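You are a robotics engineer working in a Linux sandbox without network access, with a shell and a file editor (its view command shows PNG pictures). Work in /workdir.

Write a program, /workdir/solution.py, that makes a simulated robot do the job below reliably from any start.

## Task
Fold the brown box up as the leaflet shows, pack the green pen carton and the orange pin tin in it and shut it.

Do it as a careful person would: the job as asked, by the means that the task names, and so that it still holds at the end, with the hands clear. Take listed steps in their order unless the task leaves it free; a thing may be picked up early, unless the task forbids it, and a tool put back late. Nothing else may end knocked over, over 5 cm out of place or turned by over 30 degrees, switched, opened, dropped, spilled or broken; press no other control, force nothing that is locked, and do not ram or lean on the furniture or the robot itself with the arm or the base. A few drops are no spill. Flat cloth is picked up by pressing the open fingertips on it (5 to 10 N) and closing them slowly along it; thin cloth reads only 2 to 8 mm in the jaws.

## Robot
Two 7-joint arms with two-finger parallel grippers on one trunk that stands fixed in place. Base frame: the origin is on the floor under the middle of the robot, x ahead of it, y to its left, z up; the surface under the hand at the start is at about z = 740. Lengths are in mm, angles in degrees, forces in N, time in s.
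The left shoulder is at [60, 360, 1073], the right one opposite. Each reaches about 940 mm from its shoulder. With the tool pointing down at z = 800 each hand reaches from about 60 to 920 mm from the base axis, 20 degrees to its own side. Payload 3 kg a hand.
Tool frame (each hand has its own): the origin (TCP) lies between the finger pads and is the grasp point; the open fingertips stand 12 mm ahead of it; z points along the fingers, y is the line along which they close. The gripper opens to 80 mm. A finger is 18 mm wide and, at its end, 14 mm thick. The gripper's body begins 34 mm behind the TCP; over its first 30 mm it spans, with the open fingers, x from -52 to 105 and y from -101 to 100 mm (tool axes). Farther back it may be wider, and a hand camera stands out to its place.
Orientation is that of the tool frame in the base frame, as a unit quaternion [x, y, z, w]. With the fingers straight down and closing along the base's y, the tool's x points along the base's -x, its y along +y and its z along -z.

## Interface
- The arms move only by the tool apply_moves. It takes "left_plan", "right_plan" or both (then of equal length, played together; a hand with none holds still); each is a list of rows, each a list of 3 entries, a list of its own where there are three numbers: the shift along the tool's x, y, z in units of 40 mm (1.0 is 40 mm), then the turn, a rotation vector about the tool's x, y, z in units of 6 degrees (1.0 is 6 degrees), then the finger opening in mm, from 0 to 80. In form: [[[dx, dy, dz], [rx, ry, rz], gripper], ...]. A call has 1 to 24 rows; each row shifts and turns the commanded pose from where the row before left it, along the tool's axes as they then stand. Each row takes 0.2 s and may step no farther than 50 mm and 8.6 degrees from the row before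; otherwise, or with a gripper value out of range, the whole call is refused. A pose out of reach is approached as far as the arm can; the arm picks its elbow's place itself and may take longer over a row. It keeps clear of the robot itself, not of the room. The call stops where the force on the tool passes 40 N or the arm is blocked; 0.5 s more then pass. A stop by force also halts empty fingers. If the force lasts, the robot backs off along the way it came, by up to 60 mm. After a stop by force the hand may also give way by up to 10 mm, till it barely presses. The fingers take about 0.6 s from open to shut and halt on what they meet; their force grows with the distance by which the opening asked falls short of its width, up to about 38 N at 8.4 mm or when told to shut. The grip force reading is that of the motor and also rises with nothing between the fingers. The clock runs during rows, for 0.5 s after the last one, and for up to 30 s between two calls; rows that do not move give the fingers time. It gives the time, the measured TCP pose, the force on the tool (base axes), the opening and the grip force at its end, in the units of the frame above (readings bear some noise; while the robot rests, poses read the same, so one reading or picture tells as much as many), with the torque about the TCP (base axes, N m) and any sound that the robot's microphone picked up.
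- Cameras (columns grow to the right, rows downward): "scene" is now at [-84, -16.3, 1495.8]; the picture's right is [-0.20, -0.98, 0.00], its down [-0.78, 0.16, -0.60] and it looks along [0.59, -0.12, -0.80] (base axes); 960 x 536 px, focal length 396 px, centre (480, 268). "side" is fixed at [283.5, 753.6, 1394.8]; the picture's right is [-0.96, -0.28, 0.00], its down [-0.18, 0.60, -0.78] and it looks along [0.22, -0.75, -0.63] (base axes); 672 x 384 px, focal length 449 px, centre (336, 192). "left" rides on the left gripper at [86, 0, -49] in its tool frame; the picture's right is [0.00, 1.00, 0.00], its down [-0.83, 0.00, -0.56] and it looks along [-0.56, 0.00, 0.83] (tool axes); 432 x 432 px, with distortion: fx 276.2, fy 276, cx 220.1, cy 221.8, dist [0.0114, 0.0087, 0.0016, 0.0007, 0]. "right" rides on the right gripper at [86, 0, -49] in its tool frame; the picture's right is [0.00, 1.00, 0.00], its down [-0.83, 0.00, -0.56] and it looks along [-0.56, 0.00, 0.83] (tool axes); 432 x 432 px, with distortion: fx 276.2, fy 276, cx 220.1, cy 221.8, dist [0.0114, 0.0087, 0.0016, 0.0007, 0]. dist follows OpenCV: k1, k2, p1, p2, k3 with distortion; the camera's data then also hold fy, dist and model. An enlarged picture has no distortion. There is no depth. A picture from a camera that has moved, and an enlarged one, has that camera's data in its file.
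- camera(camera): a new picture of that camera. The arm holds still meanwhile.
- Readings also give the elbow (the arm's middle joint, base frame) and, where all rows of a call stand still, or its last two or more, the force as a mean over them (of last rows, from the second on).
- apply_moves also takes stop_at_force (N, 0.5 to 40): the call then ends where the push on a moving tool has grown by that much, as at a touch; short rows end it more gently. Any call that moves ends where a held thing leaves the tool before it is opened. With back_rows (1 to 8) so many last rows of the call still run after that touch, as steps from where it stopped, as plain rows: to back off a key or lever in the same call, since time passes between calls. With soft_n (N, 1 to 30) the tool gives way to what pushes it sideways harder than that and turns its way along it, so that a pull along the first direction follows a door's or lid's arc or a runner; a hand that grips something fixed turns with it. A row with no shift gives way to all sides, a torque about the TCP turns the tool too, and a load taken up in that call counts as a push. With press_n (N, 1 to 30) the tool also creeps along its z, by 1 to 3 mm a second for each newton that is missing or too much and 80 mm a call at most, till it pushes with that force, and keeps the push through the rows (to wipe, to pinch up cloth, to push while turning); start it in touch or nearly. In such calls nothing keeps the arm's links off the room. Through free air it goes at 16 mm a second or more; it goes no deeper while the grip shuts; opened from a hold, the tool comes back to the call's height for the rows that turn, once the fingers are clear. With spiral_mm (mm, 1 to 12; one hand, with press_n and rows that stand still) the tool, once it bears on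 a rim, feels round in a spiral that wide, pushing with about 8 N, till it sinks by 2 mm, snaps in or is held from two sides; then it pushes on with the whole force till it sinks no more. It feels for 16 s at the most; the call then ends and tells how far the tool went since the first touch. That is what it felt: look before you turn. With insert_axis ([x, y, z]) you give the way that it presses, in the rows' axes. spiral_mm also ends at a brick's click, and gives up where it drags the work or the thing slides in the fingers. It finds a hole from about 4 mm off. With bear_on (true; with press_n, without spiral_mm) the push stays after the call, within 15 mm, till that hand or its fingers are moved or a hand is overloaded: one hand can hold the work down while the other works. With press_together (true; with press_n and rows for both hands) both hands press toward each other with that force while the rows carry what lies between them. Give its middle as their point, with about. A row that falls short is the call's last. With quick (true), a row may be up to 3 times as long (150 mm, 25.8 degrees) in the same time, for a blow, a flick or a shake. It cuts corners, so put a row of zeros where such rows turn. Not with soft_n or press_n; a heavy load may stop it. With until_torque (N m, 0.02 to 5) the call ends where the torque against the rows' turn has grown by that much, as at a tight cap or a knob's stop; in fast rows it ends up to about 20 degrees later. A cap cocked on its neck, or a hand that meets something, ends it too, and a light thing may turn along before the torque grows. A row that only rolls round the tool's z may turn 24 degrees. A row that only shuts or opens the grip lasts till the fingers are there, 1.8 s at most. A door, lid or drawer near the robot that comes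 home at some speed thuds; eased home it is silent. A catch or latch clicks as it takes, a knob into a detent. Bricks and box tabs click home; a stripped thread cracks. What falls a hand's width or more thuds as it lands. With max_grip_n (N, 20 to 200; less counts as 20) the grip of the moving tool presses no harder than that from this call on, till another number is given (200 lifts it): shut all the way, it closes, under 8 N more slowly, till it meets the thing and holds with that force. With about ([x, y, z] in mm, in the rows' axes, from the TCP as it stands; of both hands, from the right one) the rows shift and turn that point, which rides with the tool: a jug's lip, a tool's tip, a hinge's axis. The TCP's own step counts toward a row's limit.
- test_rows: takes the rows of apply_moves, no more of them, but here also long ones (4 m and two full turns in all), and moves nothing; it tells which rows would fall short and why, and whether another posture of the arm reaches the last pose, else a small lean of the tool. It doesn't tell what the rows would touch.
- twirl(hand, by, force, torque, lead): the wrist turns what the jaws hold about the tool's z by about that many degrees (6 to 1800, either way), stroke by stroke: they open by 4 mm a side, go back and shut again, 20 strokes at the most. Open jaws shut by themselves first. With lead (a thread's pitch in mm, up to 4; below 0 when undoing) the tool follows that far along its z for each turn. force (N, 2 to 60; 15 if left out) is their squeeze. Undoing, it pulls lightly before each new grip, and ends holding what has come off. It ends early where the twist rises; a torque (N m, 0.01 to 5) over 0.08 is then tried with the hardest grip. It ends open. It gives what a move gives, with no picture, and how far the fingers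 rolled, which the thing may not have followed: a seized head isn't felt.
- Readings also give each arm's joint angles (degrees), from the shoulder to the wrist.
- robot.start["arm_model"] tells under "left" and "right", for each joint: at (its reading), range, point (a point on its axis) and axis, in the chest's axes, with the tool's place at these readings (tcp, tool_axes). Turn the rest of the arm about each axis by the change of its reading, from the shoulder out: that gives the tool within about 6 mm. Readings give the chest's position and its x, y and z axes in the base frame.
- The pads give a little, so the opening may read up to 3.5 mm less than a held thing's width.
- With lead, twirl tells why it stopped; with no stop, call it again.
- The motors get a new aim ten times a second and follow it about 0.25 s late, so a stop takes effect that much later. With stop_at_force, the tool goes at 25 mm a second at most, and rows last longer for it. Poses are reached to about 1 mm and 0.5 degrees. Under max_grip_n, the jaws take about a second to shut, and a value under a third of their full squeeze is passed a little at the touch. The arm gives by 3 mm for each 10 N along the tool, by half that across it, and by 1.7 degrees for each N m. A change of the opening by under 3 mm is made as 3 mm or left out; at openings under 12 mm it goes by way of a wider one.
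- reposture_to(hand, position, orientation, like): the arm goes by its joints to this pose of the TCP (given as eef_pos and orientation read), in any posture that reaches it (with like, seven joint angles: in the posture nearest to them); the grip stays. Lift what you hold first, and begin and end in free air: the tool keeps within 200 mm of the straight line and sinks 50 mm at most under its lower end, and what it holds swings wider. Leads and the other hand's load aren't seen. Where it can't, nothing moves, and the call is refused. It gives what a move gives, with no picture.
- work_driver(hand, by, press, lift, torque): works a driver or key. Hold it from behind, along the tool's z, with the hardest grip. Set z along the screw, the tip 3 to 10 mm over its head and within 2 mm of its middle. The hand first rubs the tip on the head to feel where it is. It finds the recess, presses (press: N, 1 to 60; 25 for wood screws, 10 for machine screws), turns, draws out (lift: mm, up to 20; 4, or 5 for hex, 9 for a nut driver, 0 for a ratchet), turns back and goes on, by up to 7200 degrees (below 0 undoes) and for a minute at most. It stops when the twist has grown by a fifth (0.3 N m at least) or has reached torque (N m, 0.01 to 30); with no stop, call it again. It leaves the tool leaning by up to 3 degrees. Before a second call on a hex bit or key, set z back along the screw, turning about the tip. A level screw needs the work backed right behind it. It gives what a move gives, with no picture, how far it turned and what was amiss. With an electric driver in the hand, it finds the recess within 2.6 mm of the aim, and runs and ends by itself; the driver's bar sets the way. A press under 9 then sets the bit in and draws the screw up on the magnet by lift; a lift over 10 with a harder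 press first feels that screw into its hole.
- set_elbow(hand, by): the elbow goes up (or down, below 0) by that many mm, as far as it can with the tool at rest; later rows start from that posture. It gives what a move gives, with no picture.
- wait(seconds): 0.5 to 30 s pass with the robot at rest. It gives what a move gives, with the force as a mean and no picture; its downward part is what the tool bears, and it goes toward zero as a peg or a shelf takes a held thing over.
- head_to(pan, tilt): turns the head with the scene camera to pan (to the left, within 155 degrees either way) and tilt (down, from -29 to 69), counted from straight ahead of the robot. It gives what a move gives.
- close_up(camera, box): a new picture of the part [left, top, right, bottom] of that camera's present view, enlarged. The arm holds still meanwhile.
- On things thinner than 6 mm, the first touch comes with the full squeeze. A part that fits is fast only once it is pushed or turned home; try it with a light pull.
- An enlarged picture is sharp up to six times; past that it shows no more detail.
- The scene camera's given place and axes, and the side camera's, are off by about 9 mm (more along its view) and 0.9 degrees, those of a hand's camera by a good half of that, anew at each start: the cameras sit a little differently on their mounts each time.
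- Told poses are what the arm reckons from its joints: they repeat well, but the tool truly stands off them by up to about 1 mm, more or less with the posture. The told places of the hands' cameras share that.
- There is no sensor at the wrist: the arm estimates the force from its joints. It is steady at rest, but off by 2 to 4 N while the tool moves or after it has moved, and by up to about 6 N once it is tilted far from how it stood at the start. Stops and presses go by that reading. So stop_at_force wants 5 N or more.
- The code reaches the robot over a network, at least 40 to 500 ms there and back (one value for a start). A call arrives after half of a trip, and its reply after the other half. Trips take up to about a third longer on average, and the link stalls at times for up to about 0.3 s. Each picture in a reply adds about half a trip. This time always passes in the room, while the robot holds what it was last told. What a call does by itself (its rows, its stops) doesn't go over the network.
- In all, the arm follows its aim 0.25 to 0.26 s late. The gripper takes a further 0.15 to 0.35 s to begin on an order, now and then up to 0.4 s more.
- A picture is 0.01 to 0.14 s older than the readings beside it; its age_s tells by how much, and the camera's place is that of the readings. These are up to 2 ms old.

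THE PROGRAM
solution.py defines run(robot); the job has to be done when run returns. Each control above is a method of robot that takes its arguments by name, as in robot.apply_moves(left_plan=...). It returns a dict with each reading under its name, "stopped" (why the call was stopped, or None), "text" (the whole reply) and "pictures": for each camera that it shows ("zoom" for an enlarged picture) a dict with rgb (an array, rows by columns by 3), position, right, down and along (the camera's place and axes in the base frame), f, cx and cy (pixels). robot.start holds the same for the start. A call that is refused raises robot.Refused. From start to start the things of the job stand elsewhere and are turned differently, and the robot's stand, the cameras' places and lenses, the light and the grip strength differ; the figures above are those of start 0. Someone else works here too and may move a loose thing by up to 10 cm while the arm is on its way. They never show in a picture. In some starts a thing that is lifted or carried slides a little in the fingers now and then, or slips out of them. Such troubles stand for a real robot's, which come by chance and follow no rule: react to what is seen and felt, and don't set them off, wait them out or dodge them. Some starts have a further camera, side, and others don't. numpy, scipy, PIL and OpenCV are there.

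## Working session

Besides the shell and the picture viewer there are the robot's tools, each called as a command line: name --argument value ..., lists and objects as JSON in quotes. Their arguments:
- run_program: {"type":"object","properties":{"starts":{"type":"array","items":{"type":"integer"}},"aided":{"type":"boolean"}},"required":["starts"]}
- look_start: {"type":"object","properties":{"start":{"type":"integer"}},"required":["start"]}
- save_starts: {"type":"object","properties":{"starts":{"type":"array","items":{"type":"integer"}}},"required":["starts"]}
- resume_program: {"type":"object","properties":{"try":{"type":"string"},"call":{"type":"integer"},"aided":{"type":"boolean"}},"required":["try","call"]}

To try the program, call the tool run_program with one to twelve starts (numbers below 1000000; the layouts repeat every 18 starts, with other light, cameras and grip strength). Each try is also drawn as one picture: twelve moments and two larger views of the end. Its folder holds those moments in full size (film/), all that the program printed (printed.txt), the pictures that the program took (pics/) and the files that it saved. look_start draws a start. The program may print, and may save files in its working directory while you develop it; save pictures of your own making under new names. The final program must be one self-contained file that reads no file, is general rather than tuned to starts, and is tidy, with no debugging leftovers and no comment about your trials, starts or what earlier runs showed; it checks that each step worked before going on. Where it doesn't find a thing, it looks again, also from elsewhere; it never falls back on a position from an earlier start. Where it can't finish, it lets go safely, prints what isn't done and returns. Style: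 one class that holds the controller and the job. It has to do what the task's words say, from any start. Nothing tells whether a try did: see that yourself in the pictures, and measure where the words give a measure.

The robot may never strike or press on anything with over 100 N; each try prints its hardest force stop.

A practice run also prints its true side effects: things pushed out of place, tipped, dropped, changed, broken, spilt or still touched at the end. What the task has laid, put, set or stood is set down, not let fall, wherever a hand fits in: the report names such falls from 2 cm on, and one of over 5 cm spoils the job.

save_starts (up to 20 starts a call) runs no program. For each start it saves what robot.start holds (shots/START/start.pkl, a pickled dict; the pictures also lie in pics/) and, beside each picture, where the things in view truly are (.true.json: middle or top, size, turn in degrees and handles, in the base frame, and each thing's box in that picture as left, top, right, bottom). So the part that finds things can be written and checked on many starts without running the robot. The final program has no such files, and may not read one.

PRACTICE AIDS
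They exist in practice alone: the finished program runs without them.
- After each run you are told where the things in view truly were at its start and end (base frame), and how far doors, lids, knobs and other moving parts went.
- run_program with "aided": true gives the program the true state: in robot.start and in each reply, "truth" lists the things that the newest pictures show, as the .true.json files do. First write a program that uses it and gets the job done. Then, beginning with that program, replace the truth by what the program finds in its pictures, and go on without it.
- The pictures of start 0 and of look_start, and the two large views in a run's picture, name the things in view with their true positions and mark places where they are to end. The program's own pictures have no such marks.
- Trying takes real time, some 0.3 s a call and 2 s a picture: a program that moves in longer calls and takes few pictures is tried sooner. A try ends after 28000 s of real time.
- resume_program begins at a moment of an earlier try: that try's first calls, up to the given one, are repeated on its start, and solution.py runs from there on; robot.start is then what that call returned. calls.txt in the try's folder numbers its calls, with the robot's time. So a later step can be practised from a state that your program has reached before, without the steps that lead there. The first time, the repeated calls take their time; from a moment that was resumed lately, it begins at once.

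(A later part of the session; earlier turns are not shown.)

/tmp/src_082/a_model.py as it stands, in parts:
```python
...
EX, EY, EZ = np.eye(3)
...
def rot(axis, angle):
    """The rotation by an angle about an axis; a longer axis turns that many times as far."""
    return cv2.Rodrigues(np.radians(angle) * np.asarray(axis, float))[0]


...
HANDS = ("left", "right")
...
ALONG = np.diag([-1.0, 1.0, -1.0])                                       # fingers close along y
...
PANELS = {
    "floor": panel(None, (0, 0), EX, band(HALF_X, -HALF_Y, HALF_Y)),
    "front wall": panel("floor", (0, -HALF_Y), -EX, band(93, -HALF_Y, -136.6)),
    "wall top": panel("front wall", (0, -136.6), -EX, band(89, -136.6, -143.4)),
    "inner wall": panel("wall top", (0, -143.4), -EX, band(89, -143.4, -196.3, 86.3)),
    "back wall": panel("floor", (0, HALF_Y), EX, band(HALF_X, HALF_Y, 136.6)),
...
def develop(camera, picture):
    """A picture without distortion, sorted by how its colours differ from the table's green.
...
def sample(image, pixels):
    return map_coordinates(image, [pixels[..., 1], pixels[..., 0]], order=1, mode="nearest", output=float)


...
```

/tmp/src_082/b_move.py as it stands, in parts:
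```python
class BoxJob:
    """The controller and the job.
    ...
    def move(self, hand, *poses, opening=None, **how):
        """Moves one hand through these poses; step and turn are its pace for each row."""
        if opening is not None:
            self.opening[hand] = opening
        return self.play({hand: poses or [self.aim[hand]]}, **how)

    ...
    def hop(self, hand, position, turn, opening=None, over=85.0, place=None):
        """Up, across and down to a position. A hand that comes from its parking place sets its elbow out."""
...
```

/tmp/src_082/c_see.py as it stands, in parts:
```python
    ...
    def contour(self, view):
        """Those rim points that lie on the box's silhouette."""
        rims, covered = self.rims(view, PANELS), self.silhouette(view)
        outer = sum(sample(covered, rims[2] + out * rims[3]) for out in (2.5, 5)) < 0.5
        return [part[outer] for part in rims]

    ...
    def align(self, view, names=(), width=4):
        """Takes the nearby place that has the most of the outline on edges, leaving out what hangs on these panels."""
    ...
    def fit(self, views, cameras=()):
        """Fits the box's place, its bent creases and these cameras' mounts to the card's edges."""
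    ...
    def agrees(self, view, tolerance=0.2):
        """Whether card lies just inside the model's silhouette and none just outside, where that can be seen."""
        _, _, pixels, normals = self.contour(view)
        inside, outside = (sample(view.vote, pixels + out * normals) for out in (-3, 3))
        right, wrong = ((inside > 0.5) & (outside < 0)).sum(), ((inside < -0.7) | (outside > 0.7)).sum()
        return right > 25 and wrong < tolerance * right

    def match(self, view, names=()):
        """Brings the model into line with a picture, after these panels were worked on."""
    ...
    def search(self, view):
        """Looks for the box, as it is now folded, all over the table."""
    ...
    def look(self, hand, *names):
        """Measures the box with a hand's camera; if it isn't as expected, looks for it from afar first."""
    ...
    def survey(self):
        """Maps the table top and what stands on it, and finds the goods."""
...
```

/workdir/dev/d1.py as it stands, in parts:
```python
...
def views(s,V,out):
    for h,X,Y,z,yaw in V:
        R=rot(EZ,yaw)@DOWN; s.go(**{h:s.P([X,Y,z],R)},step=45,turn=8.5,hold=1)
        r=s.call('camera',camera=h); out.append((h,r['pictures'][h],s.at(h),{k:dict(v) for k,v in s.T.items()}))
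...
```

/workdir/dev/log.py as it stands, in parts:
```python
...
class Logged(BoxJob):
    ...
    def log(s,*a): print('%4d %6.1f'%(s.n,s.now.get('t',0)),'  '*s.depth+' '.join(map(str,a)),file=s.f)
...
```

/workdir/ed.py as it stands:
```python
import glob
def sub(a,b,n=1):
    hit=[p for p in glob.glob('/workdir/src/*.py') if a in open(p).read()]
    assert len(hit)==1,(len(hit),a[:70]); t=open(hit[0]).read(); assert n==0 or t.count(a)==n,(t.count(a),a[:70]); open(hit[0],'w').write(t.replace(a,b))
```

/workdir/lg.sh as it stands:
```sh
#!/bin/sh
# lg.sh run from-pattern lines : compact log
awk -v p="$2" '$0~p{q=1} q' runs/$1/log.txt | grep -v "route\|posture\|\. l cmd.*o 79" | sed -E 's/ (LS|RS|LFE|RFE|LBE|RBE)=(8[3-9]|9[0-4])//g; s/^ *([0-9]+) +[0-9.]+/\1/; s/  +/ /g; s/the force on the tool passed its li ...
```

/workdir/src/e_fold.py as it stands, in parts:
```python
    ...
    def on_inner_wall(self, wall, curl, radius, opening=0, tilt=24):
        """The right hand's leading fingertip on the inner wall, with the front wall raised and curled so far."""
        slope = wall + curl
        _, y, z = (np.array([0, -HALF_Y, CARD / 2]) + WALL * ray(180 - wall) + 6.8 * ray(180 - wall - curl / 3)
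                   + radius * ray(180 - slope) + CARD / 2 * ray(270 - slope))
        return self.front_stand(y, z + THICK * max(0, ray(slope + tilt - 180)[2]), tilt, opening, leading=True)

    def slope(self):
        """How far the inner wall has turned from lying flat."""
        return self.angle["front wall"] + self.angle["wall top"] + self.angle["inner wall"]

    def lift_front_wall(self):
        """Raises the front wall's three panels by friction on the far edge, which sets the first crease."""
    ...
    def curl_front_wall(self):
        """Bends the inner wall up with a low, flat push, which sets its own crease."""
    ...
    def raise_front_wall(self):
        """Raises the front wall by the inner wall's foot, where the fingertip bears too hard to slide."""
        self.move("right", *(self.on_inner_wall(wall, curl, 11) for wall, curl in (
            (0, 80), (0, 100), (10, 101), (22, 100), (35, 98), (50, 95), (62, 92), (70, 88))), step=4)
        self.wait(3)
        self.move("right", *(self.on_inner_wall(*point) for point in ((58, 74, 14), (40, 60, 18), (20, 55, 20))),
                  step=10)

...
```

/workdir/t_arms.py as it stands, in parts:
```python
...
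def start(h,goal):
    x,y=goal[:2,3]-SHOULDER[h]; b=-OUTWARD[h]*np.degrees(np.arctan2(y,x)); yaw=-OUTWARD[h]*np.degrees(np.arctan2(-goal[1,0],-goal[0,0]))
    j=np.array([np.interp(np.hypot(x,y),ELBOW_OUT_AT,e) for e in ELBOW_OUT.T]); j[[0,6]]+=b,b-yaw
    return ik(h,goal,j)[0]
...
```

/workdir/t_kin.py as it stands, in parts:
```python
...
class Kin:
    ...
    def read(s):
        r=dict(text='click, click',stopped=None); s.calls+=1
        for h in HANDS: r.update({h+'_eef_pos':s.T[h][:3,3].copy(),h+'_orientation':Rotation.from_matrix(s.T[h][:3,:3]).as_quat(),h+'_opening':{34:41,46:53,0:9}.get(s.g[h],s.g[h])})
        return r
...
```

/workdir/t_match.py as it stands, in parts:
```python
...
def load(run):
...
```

View /workdir/m0.png

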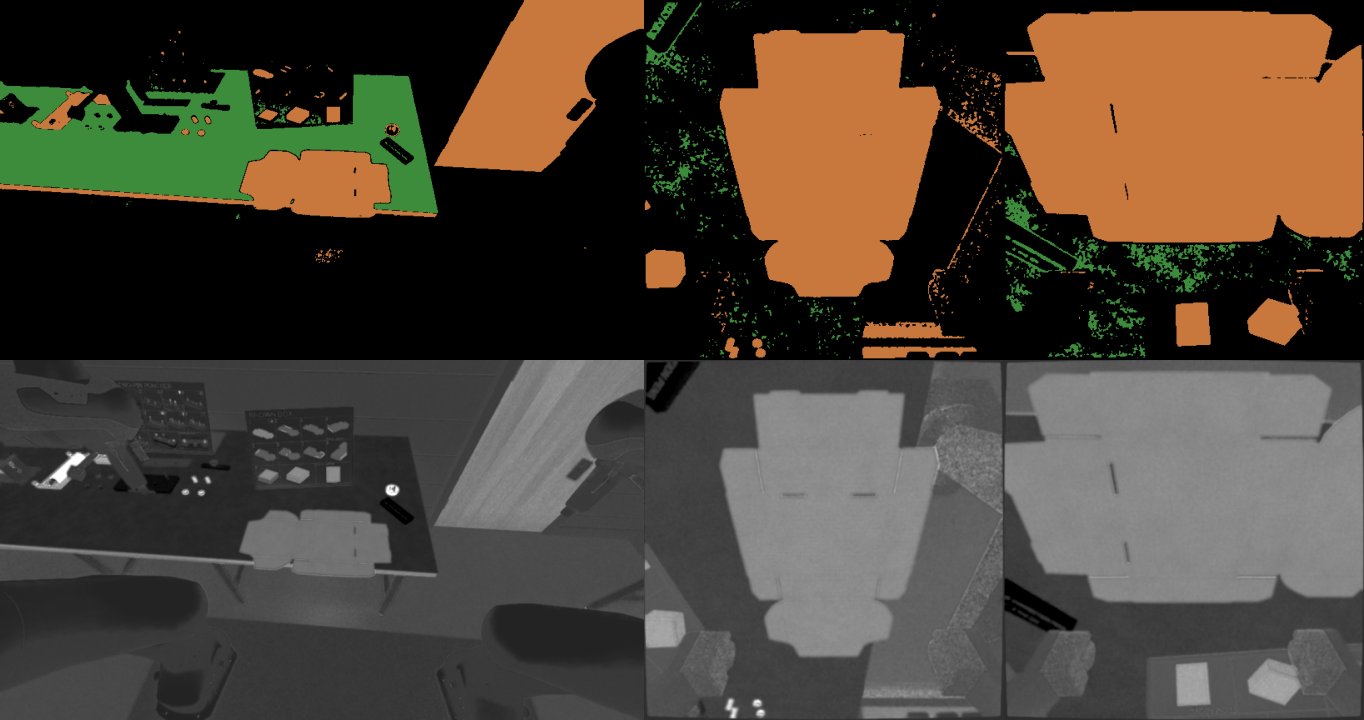

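```bash
cd /workdir && ls runs/*/views.pkl | wc -l; du -sh runs; ls shots | wc -l; cat > /tmp/casts.py <<'E'
import pickle,glob,cv2,numpy as np,re
seen={}
for f in sorted(glob.glob('runs/*/views.pkl')):
    st=int(re.search(r'start(\d+)',f)[1])
    if st in seen: continue
    try: V=pickle.load(open(f,'rb'))
    except Exception: continue
    if len(V)<7 or V[0][1]!='scene': continue
    seen[st]=[(v[1],v[2]) for v in V[:7]]
pickle.dump(seen,open('/tmp/first7.pkl','wb'))
print(len(seen))
E
python /tmp/casts.py
```

```text
121
8.0G	runs
18
69
```

```bash
cd /workdir && cat > /tmp/casts2.py <<'E'
import pickle,cv2,numpy as np
S=pickle.load(open('/tmp/first7.pkl','rb'))
rows=[]
for st,vs in S.items():
    for i,(cam,p) in enumerate(vs):
        if i not in (0,1,4): continue
        r,g,b=np.log(cv2.GaussianBlur(p['rgb'].astype(np.float32),(0,0),2)+4).transpose(2,0,1)
        w,c=r-g,b-g
        def mode(m):
            H,xe,ye=np.histogram2d(w[m],c[m],bins=(np.arange(-.5,.7,.01),np.arange(-.7,.3,.01)))
            H=cv2.GaussianBlur(H,(0,0),1.5); i,j=np.unravel_index(H.argmax(),H.shape); k=m&(abs(w-xe[i])<.03)&(abs(c-ye[j])<.03)
            return xe[i]+.005,ye[j]+.005,np.exp(np.median(g[k]))
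        t=mode((-(w+c)/2>0.08)&(w<0.03)&(w>-.33)&(g>np.log(60)))
        cd=mode((w-t[0]>0.22)&(c-t[1]<-0.04)&(g>np.log(80)))
        rows.append((st,i,*t,*cd))
R=np.array(rows); np.set_printoptions(precision=2,suppress=True,linewidth=200)
for i in (0,1,4):
    A=R[R[:,1]==i]; print(i); 
    X=np.c_[A[:,2:],A[:,5]-A[:,2],A[:,6]-A[:,3],-(A[:,2]+A[:,3])/2]
    print(np.percentile(X,[0,5,50,95,100],axis=0))
print(R[np.argsort(-R[:,2])[:12]]); print(R[np.argsort(R[:,2])[:6]]); print(R[np.argsort(-R[:,3])[:6]])
E
python /tmp/casts2.py
```

```text
0
[[ -0.27  -0.24 113.07   0.06  -0.37 123.66   0.31  -0.13   0.12]
 [ -0.23  -0.21 120.14   0.1   -0.33 132.79   0.32  -0.13   0.13]
 [ -0.16  -0.14 134.36   0.16  -0.25 151.32   0.32  -0.12   0.15]
 [ -0.1   -0.08 152.67   0.22  -0.2  166.01   0.34  -0.11   0.17]
 [ -0.08  -0.06 161.74   0.24  -0.19 180.12   0.35  -0.11   0.19]]
1
[[ -0.23  -0.26 103.66   0.1   -0.38 116.87   0.3   -0.14   0.11]
 [ -0.21  -0.21 119.12   0.12  -0.32 131.35   0.3   -0.13   0.12]
 [ -0.15  -0.13 138.88   0.17  -0.25 153.25   0.32  -0.12   0.15]
 [ -0.1   -0.08 166.87   0.21  -0.2  175.48   0.33  -0.11   0.17]
 [ -0.09  -0.06 180.34   0.22  -0.18 188.41   0.34  -0.11   0.2 ]]
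4
[[ -0.22  -0.23 118.3    0.11  -0.35 123.86   0.3   -0.14   0.1 ]
 [ -0.2   -0.2  128.1    0.12  -0.32 131.82   0.3   -0.14   0.12]
 [ -0.14  -0.13 146.03   0.18  -0.25 151.45   0.32  -0.13   0.14]
 [ -0.09  -0.09 171.14   0.22  -0.21 172.12   0.33  -0.12   0.16]
 [ -0.02  -0.05 187.64   0.29  -0.17 188.64   0.34  -0.11   0.17]]
[[ 469.      4.     -0.02   -0.22  140.34    0.29   -0.34  147.81]
 [ 411.      4.     -0.07   -0.23  166.22    0.24   -0.35  176.31]
 [ 109.      0.     -0.08   -0.16  140.12    0.24   -0.27  156.29]
 [ 395.      4.     -0.08   -0.18  154.22    0.23   -0.32  143.75]
 [ 418.      4.     -0.08   -0.12  132.36    0.24   -0.25  135.48]
 [ 469.      0.     -0.08   -0.21  161.74    0.24   -0.32  180.12]
 [   3.      4.     -0.09   -0.17  143.06    0.22   -0.31  139.04]
 [   3.      1.     -0.09   -0.21  157.82    0.22   -0.33  168.72]
 [ 201.      0.     -0.09   -0.19  146.56    0.22   -0.31  154.06]
 [ 208.      4.     -0.09   -0.14  145.33    0.22   -0.28  132.85]
 [5015.      0.     -0.09   -0.21  146.85    0.22   -0.33  158.1 ]
 [5015.      4.     -0.09   -0.19  137.12    0.21   -0.32  140.86]]
[[203.     0.    -0.27  -0.1  125.07   0.06  -0.21 146.14]
 [  0.     0.    -0.24  -0.1  124.33   0.09  -0.22 146.89]
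 [ 12.     0.    -0.24  -0.07 127.32   0.1   -0.2  138.42]
 [ 15.     0.    -0.23  -0.1  133.82   0.11  -0.22 153.11]
 [382.     0.    -0.23  -0.09 134.68   0.1   -0.21 145.56]
 [ 15.     1.    -0.23  -0.08 142.67   0.1   -0.2  157.32]]
[[ 211.      4.     -0.14   -0.05  162.99    0.17   -0.17  165.8 ]
 [5010.      4.     -0.22   -0.05  122.61    0.11   -0.18  131.51]
 [5010.      0.     -0.22   -0.06  115.11    0.12   -0.19  130.38]
 [ 377.      1.     -0.17   -0.06  132.95    0.15   -0.18  144.12]
 [5010.      1.     -0.21   -0.07  112.52    0.13   -0.2   128.9 ]
 [ 458.      1.     -0.14   -0.07  142.15    0.18   -0.2   145.85]]
```

```bash
cd /workdir && cat > /tmp/cal.py <<'E'
import pickle,sys,cv2,numpy as np
from multiprocessing import Pool
src=''.join(open(f'/workdir/src/{n}.py').read() for n in 'a_model b_move c_see d_room e_fold'.split())
exec(src)
np.set_printoptions(precision=1,suppress=True,linewidth=200)
S=pickle.load(open('/tmp/first7.pkl','rb'))
def job():
    j=BoxJob.__new__(BoxJob); j.mount={c:np.zeros(6) for c in ('scene',*HANDS)}; j.place=np.zeros(3); j.angle={n:0.0 for n in PANELS if n!='floor'}; j.goods={}; return j
def ratio(j,view):
    _, _, pixels, normals = j.contour(view)
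    inside, outside = (sample(view.vote, pixels + out * normals) for out in (-3, 3))
    return int(((inside > 0.5) & (outside < 0)).sum()), int((inside < -0.7).sum()), int((outside > 0.7).sum())
def one(a):
    st,gain=a
    cv2.setNumThreads(1)
    vs=[develop(c,{**p,'rgb':np.clip(p['rgb']*np.array(gain),0,255).astype(np.uint8)}) for c,p in S[st]]; j=job(); j.search(vs[0]); ok=[]; rs=[]
    for h,v in (('left',vs[1:4]),('right',vs[4:7])):
        j.align(v[0],width=10); j.fit([vs[0],*v],['scene',h]); ok.append(all(map(j.agrees,[vs[0],*v]))); rs+=[ratio(j,x) for x in [vs[0],*v]]
    return st,gain,ok,j.place,max(rs,key=lambda r:(r[1]+r[2])/max(r[0],1)),rs
if __name__=='__main__':
    sts=[int(a) for a in sys.argv[1:]] or list(S)
    with Pool(4) as P:
        out=P.map(one,[(s,(1,1,1)) for s in sts])
    for o in sorted(out,key=lambda o:-(o[4][1]+o[4][2])/max(o[4][0],1))[:8]: print(*o)
E
nproc; time python /tmp/cal.py 469; cat > /tmp/e.py <<'E'
from ed import sub
sub('''greenish = (warm < -0.06) & (warm > -0.33) & (cold < -0.03) & (green > np.log(70))''','''greenish = (abs(warm + 0.15) < 0.19) & (warm + cold < -0.15) & (green > np.log(60))''')
E
PYTHONPATH=. python /tmp/e.py; time OMP_NUM_THREADS=1 python /tmp/cal.py
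```

```text
2
469 (1, 1, 1) [True, False] [478.5  21.2   1.4] (116, 0, 52) [(238, 0, 7), (253, 0, 0), (168, 0, 0), (133, 0, 0), (238, 0, 7), (234, 0, 12), (116, 0, 52), (176, 0, 0)]
3 (1, 1, 1) [True, False] [418.5 165.7   1.8] (189, 4, 34) [(189, 4, 33), (227, 0, 1), (150, 0, 0), (131, 0, 0), (189, 4, 34), (221, 4, 3), (159, 0, 0), (164, 0, 0)]
201 (1, 1, 1) [True, True] [418.6 165.2   2.2] (192, 3, 32) [(192, 3, 32), (231, 0, 0), (152, 0, 0), (179, 0, 0), (192, 3, 31), (222, 3, 5), (155, 0, 0), (164, 0, 0)]
453 (1, 1, 1) [True, True] [419.8 165.2   2.3] (200, 4, 28) [(200, 4, 28), (232, 0, 0), (156, 0, 0), (178, 0, 0), (200, 4, 28), (223, 3, 3), (156, 0, 0), (155, 0, 0)]
209 (1, 1, 1) [True, True] [426.4 124.6   6.4] (218, 0, 27) [(218, 0, 27), (251, 0, 0), (178, 0, 0), (158, 0, 0), (218, 0, 27), (240, 0, 2), (158, 0, 0), (180, 0, 0)]
371 (1, 1, 1) [True, True] [427.  126.4   6.2] (223, 0, 23) [(223, 0, 23), (252, 0, 0), (176, 0, 0), (179, 0, 0), (223, 0, 23), (245, 0, 0), (155, 0, 0), (188, 0, 0)]
389 (1, 1, 1) [True, True] [427.8 125.7   6.3] (225, 0, 23) [(225, 0, 23), (255, 0, 0), (187, 0, 0), (181, 0, 0), (225, 0, 23), (241, 0, 0), (160, 0, 0), (178, 0, 1)]
5015 (1, 1, 1) [True, True] [426.4 125.8   6.2] (221, 0, 22) [(221, 0, 22), (252, 0, 0), (172, 0, 0), (134, 0, 0), (222, 0, 22), (242, 0, 1), (156, 0, 0), (179, 0, 0)]
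407 (1, 1, 1) [True, True] [425.6 126.3   6.2] (225, 0, 22) [(225, 0, 21), (252, 0, 0), (195, 0, 0), (179, 0, 0), (225, 0, 22), (242, 0, 0), (164, 0, 0), (134, 0, 1)]
real	0m2.024s
user	0m1.927s
sys	0m0.284s

real	0m57.297s
user	1m47.604s
sys	0m3.212s
```

```bash
cd /workdir && ./lg.sh 083_start468 "==== 5" 110 150 | cut -c1-150
```

```text
150 ==== 5 rolling the front wall over them
151 > hold left [ 0. 148. 3.] 80
156 ! left hand out of reach, approached as far as the arm can: row 1
156 joints [-47, 98, 79, 124, -103, 85, 64] [-88, 38, 108, 149, -46, 54, -22] [ 1. 149. 3.] [ -1. -159. 200.]
156 elbow left [ 346. 515. 1101.] [ 330. 534. 1014.] tip [0.4 0.3 0. ] F [ 1. 5. 14.]
158 match right True est [476.1 -51.9 -13.1] LBE=-22 RBE=-18 | err [ 0.7 0.5 -0.2] 
158 > lift_front_wall
158 > push_edge right [ -0. -196.3 -0. ] [-0. -1. -0.] 3.4
160 . r cmd [ 0. -215.8 -2. ] off [-1.5 1.4 2.1] a0.5 F [-0. -2. 12.] o 0.0 g31
162 . r cmd [ 0. -205.7 0. ] off [-1.2 -4.1 0.4] a0.5 F [ -3. -17. 7.] o 0.0 g30
162 = (array([ 0. , -205.7, 0. ]), np.float64(4.110575188313277))
163 ~ FW=28 IW=14 WT=18 
165 ~ FW=10 IW=0 WT=6 
165 > curl_front_wall
168 ~ FW=15 IW=4 WT=10 
169 ~ FW=-0 IW=15 WT=41 
169 . r cmd [ -0. -182.4 30. ] off [-0.7 -0.6 0.5] a0.3 F [ 0. -9. 5.] o 0.0 g31
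170 STOP row 9 (right hand): LIMIT at 46 N (t [[1.0, 1.0, -3.0], [-0.0, -2.0, 0.0]]
171 ~ IW=22 WT=29 [485. -22. -13. 0.]
171 . r cmd [ -0. -146.2 17.1] off [ 0.4 -6.4 6.1] a0.6 F [ -4. -19. 16.] o 0.0 g0
172 > raise_front_wall
174 ~ FW=27 IW=29 WT=54 
176 ~ FW=12 IW=13 WT=28 
179 match right True est [484.8 -22.3 -13.1] FW=13 WT=10 IW=31 LBE=-22 RBE=-19 | err [ 0.9 0.5 -0.1] IW=13 WT=28
179 > roll_front_wall
180 ~ FW=6 WT=32 
181 ~ FW=23 IW=35 WT=68 
182 ~ FW=29 IW=18 WT=104 
182 . r cmd [ -0. -94.6 53. ] off [ 0.5 -7.7 1.8] a1.6 F [ -2. -21. 8.] o 50.4 g3
182 interrupted: the inner wall has caught on the ears
183 ~ FW=15 
183 . r cmd [ -0. -94.6 53. ] off [ 0.4 -4.7 1. ] a1.1 F [ 1. -13. 4.] o 79.9 g0
183 > withdraw
184 . r cmd [ 0.4 -99.3 54. ] off [0. 0. 0.] a0.0 F [ 1. -13. 4.] o 79.9 g0
185 ~ FW=12 WT=58 
189 ~ [483. -22. -13. 0.]
195 . r cmd [ 34.7 -523.4 307.7] off [ 2. 0.4 -7. ] a1.2 F [-1. -0. -2.] o 79.9 g0 j [-127. 76. 118. 143. -58. 94. -25.]
195 ==== 5 rolling the front wall over them
195 > hold left [ 0. 148. 3.] 80
201 elbow left [ 332. 438. 1236.] [ 335. 531. 1115.] tip [ 0.9 -0.3 -0.1] F [ 0. 1. 12.]
205 match right True est [484.4 -21.8 -13. ] FW=32 WT=9 IW=27 LBE=-23 RBE=-18 | err [ 1. 1.1 -0.1] IW=17
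207 > raise_front_wall
209 ~ FW=49 WT=80 
211 ~ FW=23 WT=59 
214 match right True est [484.3 -21.9 -13.1] FW=28 WT=19 IW=52 LBE=-23 RBE=-18 | err [ 0.9 1. -0.1] IW=17 WT=59
214 > roll_front_wall
216 ~ BW=3 FW=42 WT=74 [483. -23. -13. 3.]
217 ~ BW=-0 [485. -20. -13. 0.]
217 . r cmd [ 0. -94.6 53. ] off [ 1. -7. 3.7] a1.3 F [ -2. -21. 13.] o 50.0 g1
217 interrupted: the inner wall has caught on the ears
218 ~ FW=27 WT=60 
218 . r cmd [ 0. -94.6 53. ] off [ 0.8 -5.3 0.9] a1.4 F [ -1. -17. 6.] o 79.9 g1
218 > withdraw
219 . r cmd [ 0.8 -99.9 53.8] off [ 0.1 0. -0. ] a0.1 F [ -1. -17. 6.] o 79.9 g0
220 ~ FW=24 
220 . r cmd [ 0.7 -124.5 78.8] off [-1. 5.6 -2.1] a1.3 F [-1. -1. -1.] o 79.9 g0 j [-54. 50. 53. 154. -40. -12. 40.]
221 . r cmd [ 0.7 -124.5 78.8] off [-1.1 5.5 -2.1] a1.3 F [-1. -1. -1.] o 79.9 g0 j [-54. 50. 53. 154. -40. -12. 40.]
222 . r cmd [ 0.6 -142.1 96.6] off [-0.9 4.5 -2. ] a1.2 F [-0. -1. -1.] o 79.9 g0 j [-63. 50. 58. 157. -42. -8. 40.]
230 ==== 5 rolling the front wall over them
230 > hold left [ 0. 148. 3.] 80
236 elbow left [ 336. 466. 1211.] [ 332. 541. 1087.] tip [ 0.5 0. -0. ] F [-1. 3. 13.]
240 match right True est [484.5 -19.8 -13. ] FW=29 WT=18 IW=54 LBE=-23 RBE=-18 | err [ 0.6 1.5 -0.2] IW=16 WT=59
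242 ~ WT=63 
242 > raise_front_wall
244 ~ FW=67 
246 ~ FW=35 WT=59 
249 match right True est [484.8 -20.8 -12.9] FW=38 WT=20 IW=59 LBE=-23 RBE=-18 | err [ 0.9 0.6 -0.2] IW=17 WT=59
249 > roll_front_wall
251 ~ FW=47 WT=64 
252 ~ FW=53 WT=78 
253 ~ FW=69 WT=63 
254 ~ FW=85 WT=59 
255 ~ WT=69 
256 ~ FW=88 IW=24 WT=89 
257 ~ IW=32 WT=97 
258 STOP row 3 (right hand): the held thing left the tool; the commanded pose [[-1.0, -1.0, -1.0], [-0.0, -3.0, -0.0]]
259 ~ IW=42 
259 > seat_front_wall
260 STOP row 3 (right hand): the held thing left the tool; the commanded pose [[-2.0, -2.0, -2.0], [-1.0, -1.0, -1.0]]
261 ~ IW=49 [484. -22. -13. 0.]
262 STOP row 3 (right hand): the held thing left the tool; the commanded pose [[-2.0, -0.0, -1.0], [-1.0, -0.0, 0.0]]
263 ~ IW=62 
264 ~ IW=70 WT=91 
264 . r cmd [ -0. -76. 22.] off [0.7 1. 4.3] a0.7 F [-1. -1. 9.] o 18.8 g32
265 . r cmd [ -0. -78.5 20. ] off [0.5 2.9 6.4] a0.9 F [-0. 3. 11.] o 18.3 g30
266 ~ IW=107 WT=73 
266 . r cmd [ -0. -73.4 23. ] off [ 0.4 -4.3 3.5] a1.8 F [ -1. -11. 8.] o 11.8 g34
267 ! heard: click, click
267 ~ IW=100 WT=81 
267 . r cmd [ -0. -78.5 22. ] off [ 0.7 -0.7 3.5] a0.2 F [-2. -5. 10.] o 9.2 g40
271 ~ IW=94 WT=86 
271 . r cmd [ 0. -82.8 5.6] off [0.3 1.4 6.3] a0.5 F [-4. -1. 15.] o 13.4 g0
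272 ~ FW=90 IW=88 WT=91 
272 . r cmd [ 0. -82.8 1.1] off [ 0.4 2.8 10. ] a0.8 F [-5. -4. 24.] o 13.3 g0
273 . r cmd [ 0. -84. -1.2] off [ 0.7 2.9 12.4] a0.9 F [-6. -3. 29.] o 13.6 g1
274 ~ WT=94 
274 . r cmd [ 0. -81.6 -1.9] off [ 0.7 2.6 12.8] a0.7 F [-6. -6. 33.] o 13.2 g0
276 . r cmd [ 0. -81.6 -1.9] off [ 1.8 2.3 13.3] a0.6 F [-0. -2. -0.] o 79.7 g0 j [ 14. 28. 15. 136. -28. 21. 67.]
277 . r cmd [ 1.8 -79.3 200. ] off [ -1.2 -1.8 -13.4] a0.5 F [ 0. -2. -1.] o 79.7 g0 j [ 6. 2. 27. 138. -4. 43. 49.]
279 match right True est [484.9 -20.7 -12.9] FW=90 WT=39 IW=117 LBE=-22 RBE=-18 | err [ 1. 0.7 -0.1] WT=94 IW=86
279 => True est [484.9 -20.7 -12.9] FW=90 WT=90 IW=90 LBE=-22 RBE=-18 | err [ 1. 0.7 -0.1] WT=94 IW=86
281 mount {'scene': array([ 1.2, 1.9, 10.4, -0.2, 0.5, -0.9]), 'left': array([-4.6, 6.9, 0. , -0.1, 0.2, 0.4]), 'right': array([-3. , 2.7, -3.8, -0.4,
```

```bash
cd /workdir && ./lg.sh 083_start463 "==== 5" 60 170 | cut -c1-170; ./lg.sh 083_start452 "> roll_front" 32 150 | cut -c1-150
```

```text
153 ==== 5 rolling the front wall over them
154 > hold left [ 0. 148. 3.] 80
159 ! left hand out of reach, approached as far as the arm can: row 1
159 joints [-82, 98, 74, 145, -108, 88, 48] [-52, 39, 100, 143, -48, 56, 10] [ -0. 149. 3.] [ -0. -159. 200.]
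159 elbow left [ 211. 649. 1088.] [ 183. 654. 1004.] tip [ 0.1 0.1 -0. ] F [ 1. 3. 15.]
161 match right True est [407.3 119.2 -17.6] LBE=-16 RBE=-15 | err [-0.5 0.2 0.1] 
161 > lift_front_wall
161 > push_edge right [ -0. -196.3 -0. ] [-0. -1. -0.] 3.4
165 . r cmd [ 0. -205.7 0.3] off [-0.1 -2.9 0.4] a0.4 F [ -1. -14. 1.] o 0.0 g24
165 = (array([ 0. , -205.7, 0.3]), np.float64(2.902169888287915))
166 ~ FW=30 IW=13 WT=14 
166 . r cmd [ 0. -176.1 74.7] off [-0.6 -0.1 0.2] a0.1 F [-0. -8. 2.] o 0.0 g24
168 ~ FW=11 IW=1 WT=1 
168 > curl_front_wall
171 ~ FW=19 IW=5 WT=5 
171 . r cmd [ -0. -199.4 27.5] off [-0.4 -0.4 0.2] a0.5 F [-0. -8. -0.] o 0.0 g24
172 ~ FW=2 IW=40 WT=18 
172 . r cmd [ -0. -182.4 30. ] off [-0.4 -0.2 0.9] a0.4 F [ 1. -9. 5.] o 0.0 g24
173 ~ IW=103 WT=15 
173 . r cmd [ -0. -146.2 17.1] off [-0.6 -0. 1.7] a0.2 F [-1. -7. 4.] o 0.0 g24
174 > raise_front_wall
176 ~ FW=70 IW=76 WT=10 
178 ~ FW=37 IW=59 WT=6 
181 match right True est [408.2 120.9 -17.6] FW=35 WT=17 IW=50 LBE=-17 RBE=-16 | err [0.2 0.9 0.2] IW=59 WT=6
181 > roll_front_wall
183 ! right hand out of reach, approached as far as the arm can: row 13 (row 13: joint 6 at its end (1 is at the shoulder); short by 4.0 mm and 1.0 degrees)
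183 joints [-82, 98, 74, 145, -108, 87, 48] [-6, 38, 44, 157, 1, -33, 42] [ 0. 147. 3.] [ 1. -142. 49.]
183 interrupted: the right hand falls short
184 ~ FW=58 IW=63 [408. 120. -18. 2.]
184 > withdraw
186 ~ FW=37 IW=59 [408. 120. -18. 0.]
196 ==== 5 rolling the front wall over them
196 > put_aside green pen carton
200 spot right ton [682.9 -83.6 119.6] 0.16497579266932738 true [683.0, -83.0, 749.0] -60.0
200 > pick right green pen carton
204 holds True 5557333222222222222325557699798788787787999999000000000 [70] [-1. 0. 11.]
204 > lower right green pen carton [ 720. -120. 90.] 7.5 80
207 holds True 5556655332222232533434797979788778888977999999800000000 [72] [-1. 0. 11.]
213 spot right ton [ 720. -119.2 90. ] 0.13388872636465268 true [720.0, -119.0, 749.0] -90.0
213 > put_aside orange pin tin
215 spot right tin [ 640.3 -177.3 27.8] 0.25568389143036413 true [640.0, -177.0, 749.0] -40.0
215 > pick right orange pin tin
218 > lower right orange pin tin [ 792. -180. -30.] 7.5 80
226 spot right tin [ 792.8 -181.4 10.7] 0.2977349540939412 true [792.0, -181.0, 749.0] -115.0
226 > drag [520. -40. 0.]
229 match right True est [408.3 121.1 -17.6] FW=35 WT=17 IW=50 LBE=-17 RBE=-15 | err [0.3 1.1 0.1] IW=59 WT=6
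229 > pinch right [91.5 0. 30. ] 3.0
231 ~ 
232 ~ [520. -42. 0. 0.]
233 ~ 
236 match right True est [519.9 -40.8 -0.1] FW=34 WT=18 IW=50 LBE=-17 RBE=-15 | err [-0.3 0.8 0.2] IW=59 WT=6
237 > hold left [ 0. 148. 3.] 80
243 elbow left [ 341. 449. 1214.] [ 341. 524. 1099.] tip [ 0.9 -0.1 0.2] F [ 1. 4. 14.]
245 match right True est [519.9 -40.6 -0.1] FW=34 WT=17 IW=50 LBE=-16 RBE=-16 | err [-0.3 1. 0.1] IW=59 WT=6
247 ~ FW=34 IW=72 
247 > raise_front_wall
249 ~ FW=80 IW=59 
251 ~ FW=44 
254 match right True est [519.7 -40.8 -0.1] FW=42 WT=18 IW=50 LBE=-16 RBE=-16 | err [-0.2 0.9 0.1] IW=59 WT=6
254 > roll_front_wall
179 > roll_front_wall
181 ~ FW=70 WT=43 [430. 29. -13. 2.]
182 ~ FW=90 
183 ~ WT=48 
184 ~ WT=55 [430. 29. -13. 0.]
185 ~ IW=8 WT=73 
186 ~ IW=13 WT=97 
187 ~ IW=32 
187 . r cmd [ -0. -65.6 29.7] off [-0.9 -0.3 1.6] a0.3 F [-1. -6. 9.] o 37.6 g3
188 ~ IW=39 
188 . r cmd [ -0. -66.5 26. ] off [-1. -0.6 1.9] a0.3 F [-1. -5. 8.] o 35.8 g6
188 > seat_front_wall
189 STOP row 3 (right hand): the held thing left the tool; the commanded pose [[0.0, 0.0, 1.0], [-1.0, -0.0, 0.0]]
190 ~ IW=50 
191 STOP row 5 (right hand): the held thing left the tool; the commanded pose [[-0.0, 0.0, 2.0], [-2.0, -1.0, 2.0]]
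192 STOP row 5 (right hand): the held thing left the tool; the commanded pose [[0.0, -1.0, 2.0], [-2.0, -1.0, 1.0]]
193 STOP row 5 (right hand): the held thing left the tool; the commanded pose [[0.0, -1.0, 2.0], [-2.0, -1.0, 2.0]]
194 ~ IW=61 
195 ~ IW=80 WT=84 
195 . r cmd [ -0. -76. 22.] off [-0.3 0.5 3.4] a1.1 F [-1. -3. 12.] o 18.0 g23
196 ~ IW=88 WT=78 
196 . r cmd [ -0. -78.5 20. ] off [-0.2 2.3 5.6] a1.4 F [-2. -1. 16.] o 16.0 g42
197 STOP row 8 (right hand): LIMIT at 40 N (t [[-0.0, -1.0, 4.0], [-1.0, -2.0, 2.0]]
198 ~ IW=116 WT=64 
198 . r cmd [ -0. -73.4 23. ] off [ 0.3 -3.3 3.4] a0.8 F [ -0. -15. 12.] o 11.6 g42
199 ! heard: click, click
199 ~ IW=100 WT=81 
199 . r cmd [ -0. -78.5 22. ] off [0.3 0.1 3.1] a1.2 F [ 0. -6. 8.] o 9.2 g42
201 . r cmd [ -0. -78.4 10. ] off [0.1 1.8 3.3] a1.3 F [-1. -2. 9.] o 13.2 g1
202 . r cmd [ -0. -82.1 10.1] off [-0. 2.9 3.2] a1.6 F [-1. 0. 9.] o 13.2 g0
203 ~ IW=96 WT=84 
203 . r cmd [ -0. -82.1 5.6] off [0.1 3.1 7. ] a1.9 F [-1. -2. 19.] o 13.2 g0
```

```bash
cd /workdir && cat > /tmp/e.py <<'E'
from ed import sub
sub('''    if name == "front wall":
        return [{name: wall, "wall top": 0.25 * curl, "inner wall": 0.75 * curl}
                for wall, curl in product(range(0, 91, 3), range(0, 181, 6))]
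''','''    if name == "front wall":  # either of the two creases at its top may take most of the curl
        return [{name: wall, "wall top": share * curl, "inner wall": (1 - share) * curl}
                for wall, curl, share in product(range(0, 91, 3), range(0, 181, 9), (0.2, 0.7))]
''')
sub('''        return all(map(self.agrees, [overview, *views]))''','''        return all(self.agrees(view, 0.35) for view in [overview, *views])''')
sub('''    def agrees(self, view, tolerance=0.2):''','''    def agrees(self, view, tolerance):''')
sub('''        if self.slope() < 40:
            self.lift_front_wall()
            self.curl_front_wall()
        elif self.angle[name] < 40:
            self.hop("right", np.array([0, -200, 30]), rot(EX, 24) @ ALONG, 0)
            self.move("right", self.on_inner_wall(0, 55, 17), step=6)
        if self.angle[name] < 40:
            self.raise_front_wall()
            self.look("right", name)
        if self.slope() < 40:
            return False
''','''        for _ in range(3):
            if self.angle[name] > 30:
                break
            if self.slope() < 40:
                self.lift_front_wall()
                self.curl_front_wall()
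            else:
                self.hop("right", np.array([0, -200, 30]), rot(EX, 24) @ ALONG, 0)
                self.move("right", self.on_inner_wall(0, 55, 17), step=6)
            self.raise_front_wall()
            self.look("right", name)
        if self.slope() < 40:
            return False
''')
E
PYTHONPATH=. python /tmp/e.py; cat > /tmp/fwest.py <<'E'
import pickle,sys,cv2,numpy as np,glob,re,time
from multiprocessing import Pool
src=''.join(open(f'/workdir/src/{n}.py').read() for n in 'a_model b_move c_see d_room e_fold'.split())
exec(src)
from numpy import array
np.set_printoptions(precision=1,suppress=True,linewidth=200)
def one(d):
    cv2.setNumThreads(1)
    L=open(d+'/log.txt').read().split('\n'); m=[l for l in L if 'mount {' in l]
    if not m: return []
    mount=eval(m[0].split('mount ')[1]); V=pickle.load(open(d+'/views.pkl','rb')); out=[]; step=None
    for l in L:
        if '====' in l: step=int(l.split('====')[1].split()[0])
        if step==5 and 'match right' in l:
            n=int(l.split()[0]); v=[v for v in V if v[0]==n][0]; t=v[3]
            if 'front wall' not in t or 'inner wall' not in t: continue
            tr=[t.get(k,{'now':np.nan})['now'] for k in ('front wall','wall top','inner wall')]
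            if tr[0]<5 and tr[2]<5: continue
            j=BoxJob.__new__(BoxJob); j.mount=mount; j.place=v[4].copy(); j.angle=dict(v[5]); t0=time.time()
            ok=j.match(develop('right',v[2]),['front wall'])
            old=re.search(r'FW=(\d+)',l)
            out.append((d[5:],n,ok,np.array(tr),np.array([j.angle[k] for k in ('front wall','wall top','inner wall')]),old and old[1],round(time.time()-t0,1)))
    return out
if __name__=='__main__':
    with Pool(2) as P:
        for o in P.map(one,sorted(glob.glob('runs/083_start*'))+sorted(glob.glob('runs/082_start45*'))):
            for r in o: print(*r)
E
OMP_NUM_THREADS=1 python /tmp/fwest.py
```

```text
083_start400 191 True [39.6 42.6  4.5] [41.9 10.3 37.4] 42 3.3
083_start400 219 True [89.5 93.6 85.6] [ 90.7 107.1  45.9] 90 3.3
083_start413 187 True [40.5  4.7 55.2] [35.5 44.3 20.2] 39 3.3
083_start413 223 True [89.5 89.4 89.9] [ 90.5 107.1  45.9] 90 3.3
083_start436 199 True [40.5 37.6  7.2] [40.2 32.9 14.4] 43 3.4
083_start436 228 True [89.5 93.6 85.6] [ 90.7 107.1  45.9] 90 3.3
083_start452 179 True [39.1 39.4  1.5] [38.8 31.7 12. ] 54 3.3
083_start452 211 True [89.5 92.  87.3] [ 90.5 107.1  45.9] 90 3.3
083_start457 179 True [36.6  9.4 54.8] [31.6 47.9 21.2] 36 3.2
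083_start457 205 True [89.5 88.5 90.7] [ 90.3 107.1  45.9] 90 3.3
083_start463 181 True [36.9  5.8 58.6] [31.2 48.5 21.6] 35 3.3
083_start463 229 True [36.9  5.8 58.6] [31.2 48.3 21.6] 35 3.2
083_start463 236 True [36.7  5.8 58.6] [30.8 48.4 21.6] 34 3.2
083_start463 245 True [36.6  5.8 58.6] [30.8 48.3 21.6] 34 3.3
083_start463 254 True [43.8  5.9 58.6] [41.6 12.6 55.7] 42 3.3
083_start463 279 True [89.5 89.1 90.1] [ 90.3 107.1  45.9] 90 3.3
083_start468 249 True [35.1 58.8 16.9] [37.9 15.6 64.3] 38 3.3
083_start468 279 True [89.5 93.6 85.6] [ 90.3 107.1  45.9] 90 3.3
083_start470 214 True [89.5 89.5 89.8] [ 90.7 107.1  45.9] 90 3.3
083_start5015 205 True [35.9  6.3 60.1] [29.9 49.5 22.3] 34 3.3
083_start5015 231 True [89.5 90.  89.3] [ 90.1 107.1  45.9] 89 3.2
082_start452 204 True [43.8  6.3 61.2] [41.6 14.  57.2] 41 3.4
082_start452 238 True [89.5 88.1 91.1] [ 90.7 107.1  45.9] 90 3.3
082_start456 216 True [89.5 89.  90.3] [ 90.3 107.1  45.9] 90 3.3
082_start457 215 True [89.5 89.4 89.8] [ 90.3 107.1  45.9] 90 3.4
082_start458 200 True [89.5 90.  89.2] [ 89.7 107.1  45.9] 90 3.4
```

```bash
cd /workdir && cat > /tmp/e.py <<'E'
from ed import sub
sub('''    if name == "front wall":  # either of the two creases at its top may take most of the curl
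        return [{name: wall, "wall top": share * curl, "inner wall": (1 - share) * curl}
                for wall, curl, share in product(range(0, 91, 3), range(0, 181, 9), (0.2, 0.7))]
''','''    if name == "front wall":
        return [{name: wall, "wall top": 0.25 * curl, "inner wall": 0.75 * curl}
                for wall, curl in product(range(0, 91, 3), range(0, 181, 6))]
''')
sub('''        for _ in range(3):
            if self.angle[name] > 30:
                break
''','''        for enough in (50, 31, 31):
            if self.angle[name] > enough:
                break
''')
E
PYTHONPATH=. python /tmp/e.py; cat > /tmp/cast3.py <<'E'
import sys; sys.argv=sys.argv[:1]
exec(open('/tmp/cal.py').read().split("if __name__")[0])
def two(a):
    st,gain=a
    o=one(a)
    vs=[develop(c,{**p,'rgb':np.clip(p['rgb']*np.array(gain),0,255).astype(np.uint8)}) for c,p in S[st][:1]]
    j=job(); j.search(vs[0]); j.overview=lambda:vs[0]; r=j.survey()
    return st,gain,o[2],o[3],o[4],r,{k[-3:]:v.round() for k,v in j.goods.items()},int((j.support>0).sum()),int((j.clear<0).sum())
if __name__=='__main__':
    G=[(1,1,1),(1.13,1,.88),(.87,1,1.13),(1.05,1,1.05),(.92,1,.92),(.65,.65,.65),(1.3,1.3,1.3)]
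    with Pool(2) as P:
        for o in P.map(two,[(s,g) for s in (470,400,453,5015) for g in G]): print(*o)
E
OMP_NUM_THREADS=1 python /tmp/cast3.py
```

```text
multiprocessing.pool.RemoteTraceback: 
"""
Traceback (most recent call last):
  File "/tmp/cast3.py", line 5, in two
    o=one(a)
  File "<string>", line 18, in one
TypeError: BoxJob.agrees() missing 1 required positional argument: 'tolerance'
"""

The above exception was the direct cause of the following exception:

Traceback (most recent call last):
  File "/tmp/cast3.py", line 12, in <module>
    for o in P.map(two,[(s,g) for s in (470,400,453,5015) for g in G]): print(*o)
             ~~~~~^^^^^^^^^^^^^^^^^^^^^^^^^^^^^^^^^^^^^^^^^^^^^^^^^^^^
TypeError: BoxJob.agrees() missing 1 required positional argument: 'tolerance'
```

```bash
cd /workdir && sed -i 's/all(map(j.agrees,\[vs\[0\],\*v\]))/all(j.agrees(x,.35) for x in [vs[0],*v])/' /tmp/cal.py; OMP_NUM_THREADS=1 python /tmp/cast3.py
```

```text
470 (1, 1, 1) [True, True] [464.3 215.2 -18.3] (244, 0, 3) True {'ton': array([317., -53., 122.]), 'tin': array([487., -73.,   5.])} 92971 22978
470 (1.13, 1, 0.88) [True, True] [464.3 215.2 -18.3] (243, 0, 4) True {'ton': array([317., -53., 122.]), 'tin': array([487., -73.,   5.])} 92971 22680
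470 (0.87, 1, 1.13) [True, True] [464.3 215.2 -18.3] (244, 0, 3) True {'ton': array([317., -53., 122.]), 'tin': array([487., -73.,   5.])} 92973 22985
470 (1.05, 1, 1.05) [True, True] [464.3 215.2 -18.3] (244, 0, 3) True {'ton': array([317., -53., 122.]), 'tin': array([487., -73.,   5.])} 92933 22982
470 (0.92, 1, 0.92) [False, False] [ 680.  -543.6 -113.4] (67, 20, 132) True {'ton': array([318., -53., 122.]), 'tin': array([487., -73.,  -5.])} 145517 69779
470 (0.65, 0.65, 0.65) [True, True] [464.3 215.2 -18.3] (243, 0, 4) True {'ton': array([317., -53., 122.]), 'tin': array([488., -73.,   3.])} 93064 23032
470 (1.3, 1.3, 1.3) [True, True] [464.4 215.  -18.2] (196, 0, 1) True {'ton': array([317., -53., 122.]), 'tin': array([487., -73.,   5.])} 92876 22925
400 (1, 1, 1) [True, True] [414.1  90.4 -16.6] (242, 0, 2) True {'ton': array([ 373., -246.,  149.]), 'tin': array([ 511., -179.,  186.])} 106718 30501
400 (1.13, 1, 0.88) [True, True] [414.1  90.4 -16.6] (241, 0, 3) True {'ton': array([ 374., -246.,  150.]), 'tin': array([ 511., -179.,  186.])} 106739 28606
400 (0.87, 1, 1.13) [True, False] [412.4  90.3 -16.6] (0, 169, 0) True {'ton': array([ 373., -246.,  149.]), 'tin': array([ 511., -180.,  185.])} 110977 31963
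400 (1.05, 1, 1.05) [True, True] [414.1  90.4 -16.6] (242, 0, 2) True {'ton': array([ 373., -246.,  149.]), 'tin': array([ 511., -180.,  185.])} 106577 30378
400 (0.92, 1, 0.92) [False, False] [ 537.4 -557.9 -128.7] (29, 79, 124) True {'ton': array([ 374., -246.,  150.]), 'tin': array([ 509., -179.,  162.])} 145700 77806
400 (0.65, 0.65, 0.65) [True, True] [414.1  90.4 -16.6] (244, 0, 2) True {'ton': array([ 373., -246.,  149.]), 'tin': array([ 511., -179.,  179.])} 106600 30374
400 (1.3, 1.3, 1.3) [True, True] [414.2  90.3 -16.6] (53, 10, 0) True {'ton': array([ 373., -246.,  149.]), 'tin': array([ 501., -177.,  121.])} 106647 30428
453 (1, 1, 1) [True, True] [419.8 165.2   2.3] (200, 4, 28) True {'ton': array([506., -19.,  18.]), 'tin': array([ 516., -110.,  183.])} 85272 16971
453 (1.13, 1, 0.88) [True, True] [419.8 165.2   2.3] (200, 4, 28) True {'ton': array([505., -19.,  18.]), 'tin': array([ 516., -110.,  183.])} 85274 16959
453 (0.87, 1, 1.13) [True, True] [419.8 165.2   2.3] (200, 3, 28) True {'ton': array([505., -19.,  19.]), 'tin': array([ 516., -110.,  183.])} 85275 16955
453 (1.05, 1, 1.05) [True, True] [419.8 165.2   2.3] (200, 4, 28) True {'ton': array([505., -19.,  18.]), 'tin': array([ 516., -110.,  183.])} 85272 16980
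453 (0.92, 1, 0.92) [False, False] [ 706.  -496.4 -110.7] (24, 14, 47) True {'ton': array([507., -19.,  19.]), 'tin': array([ 516., -110.,    4.])} 133779 59764
453 (0.65, 0.65, 0.65) [True, True] [419.8 165.2   2.3] (200, 4, 28) True {'ton': array([506., -19.,  18.]), 'tin': array([ 517., -110.,  178.])} 85274 16983
453 (1.3, 1.3, 1.3) [True, True] [419.8 165.2   2.3] (200, 5, 28) True {'ton': array([505., -19.,  18.]), 'tin': array([ 516., -110.,  183.])} 85272 16987
5015 (1, 1, 1) [True, True] [426.4 125.8   6.2] (221, 0, 22) True {'ton': array([ 426., -157.,  170.]), 'tin': array([593., -66.,  -3.])} 95723 25138
5015 (1.13, 1, 0.88) [True, True] [426.4 125.8   6.2] (222, 0, 22) True {'ton': array([ 426., -157.,  170.]), 'tin': array([592., -66.,  -3.])} 95727 23488
5015 (0.87, 1, 1.13) [True, True] [426.4 125.8   6.2] (221, 0, 23) True {'ton': array([ 426., -157.,  170.]), 'tin': array([593., -66.,  -3.])} 104119 29384
5015 (1.05, 1, 1.05) [True, True] [426.4 125.8   6.2] (221, 0, 23) True {'ton': array([ 426., -157.,  170.]), 'tin': array([593., -66.,  -3.])} 95723 25048
5015 (0.92, 1, 0.92) [False, False] [ 712.2 -600.6 -117.1] (68, 17, 142) True {'ton': array([ 426., -157.,  170.]), 'tin': array([591., -66., 172.])} 145688 74864
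5015 (0.65, 0.65, 0.65) [True, True] [426.4 125.8   6.2] (222, 0, 22) True {'ton': array([ 426., -157.,  170.]), 'tin': array([593., -66.,  -3.])} 95723 25116
5015 (1.3, 1.3, 1.3) [True, True] [426.4 125.8   6.2] (219, 0, 23) True {'ton': array([ 426., -157.,  170.]), 'tin': array([580., -65.,  42.])} 95723 25134
```

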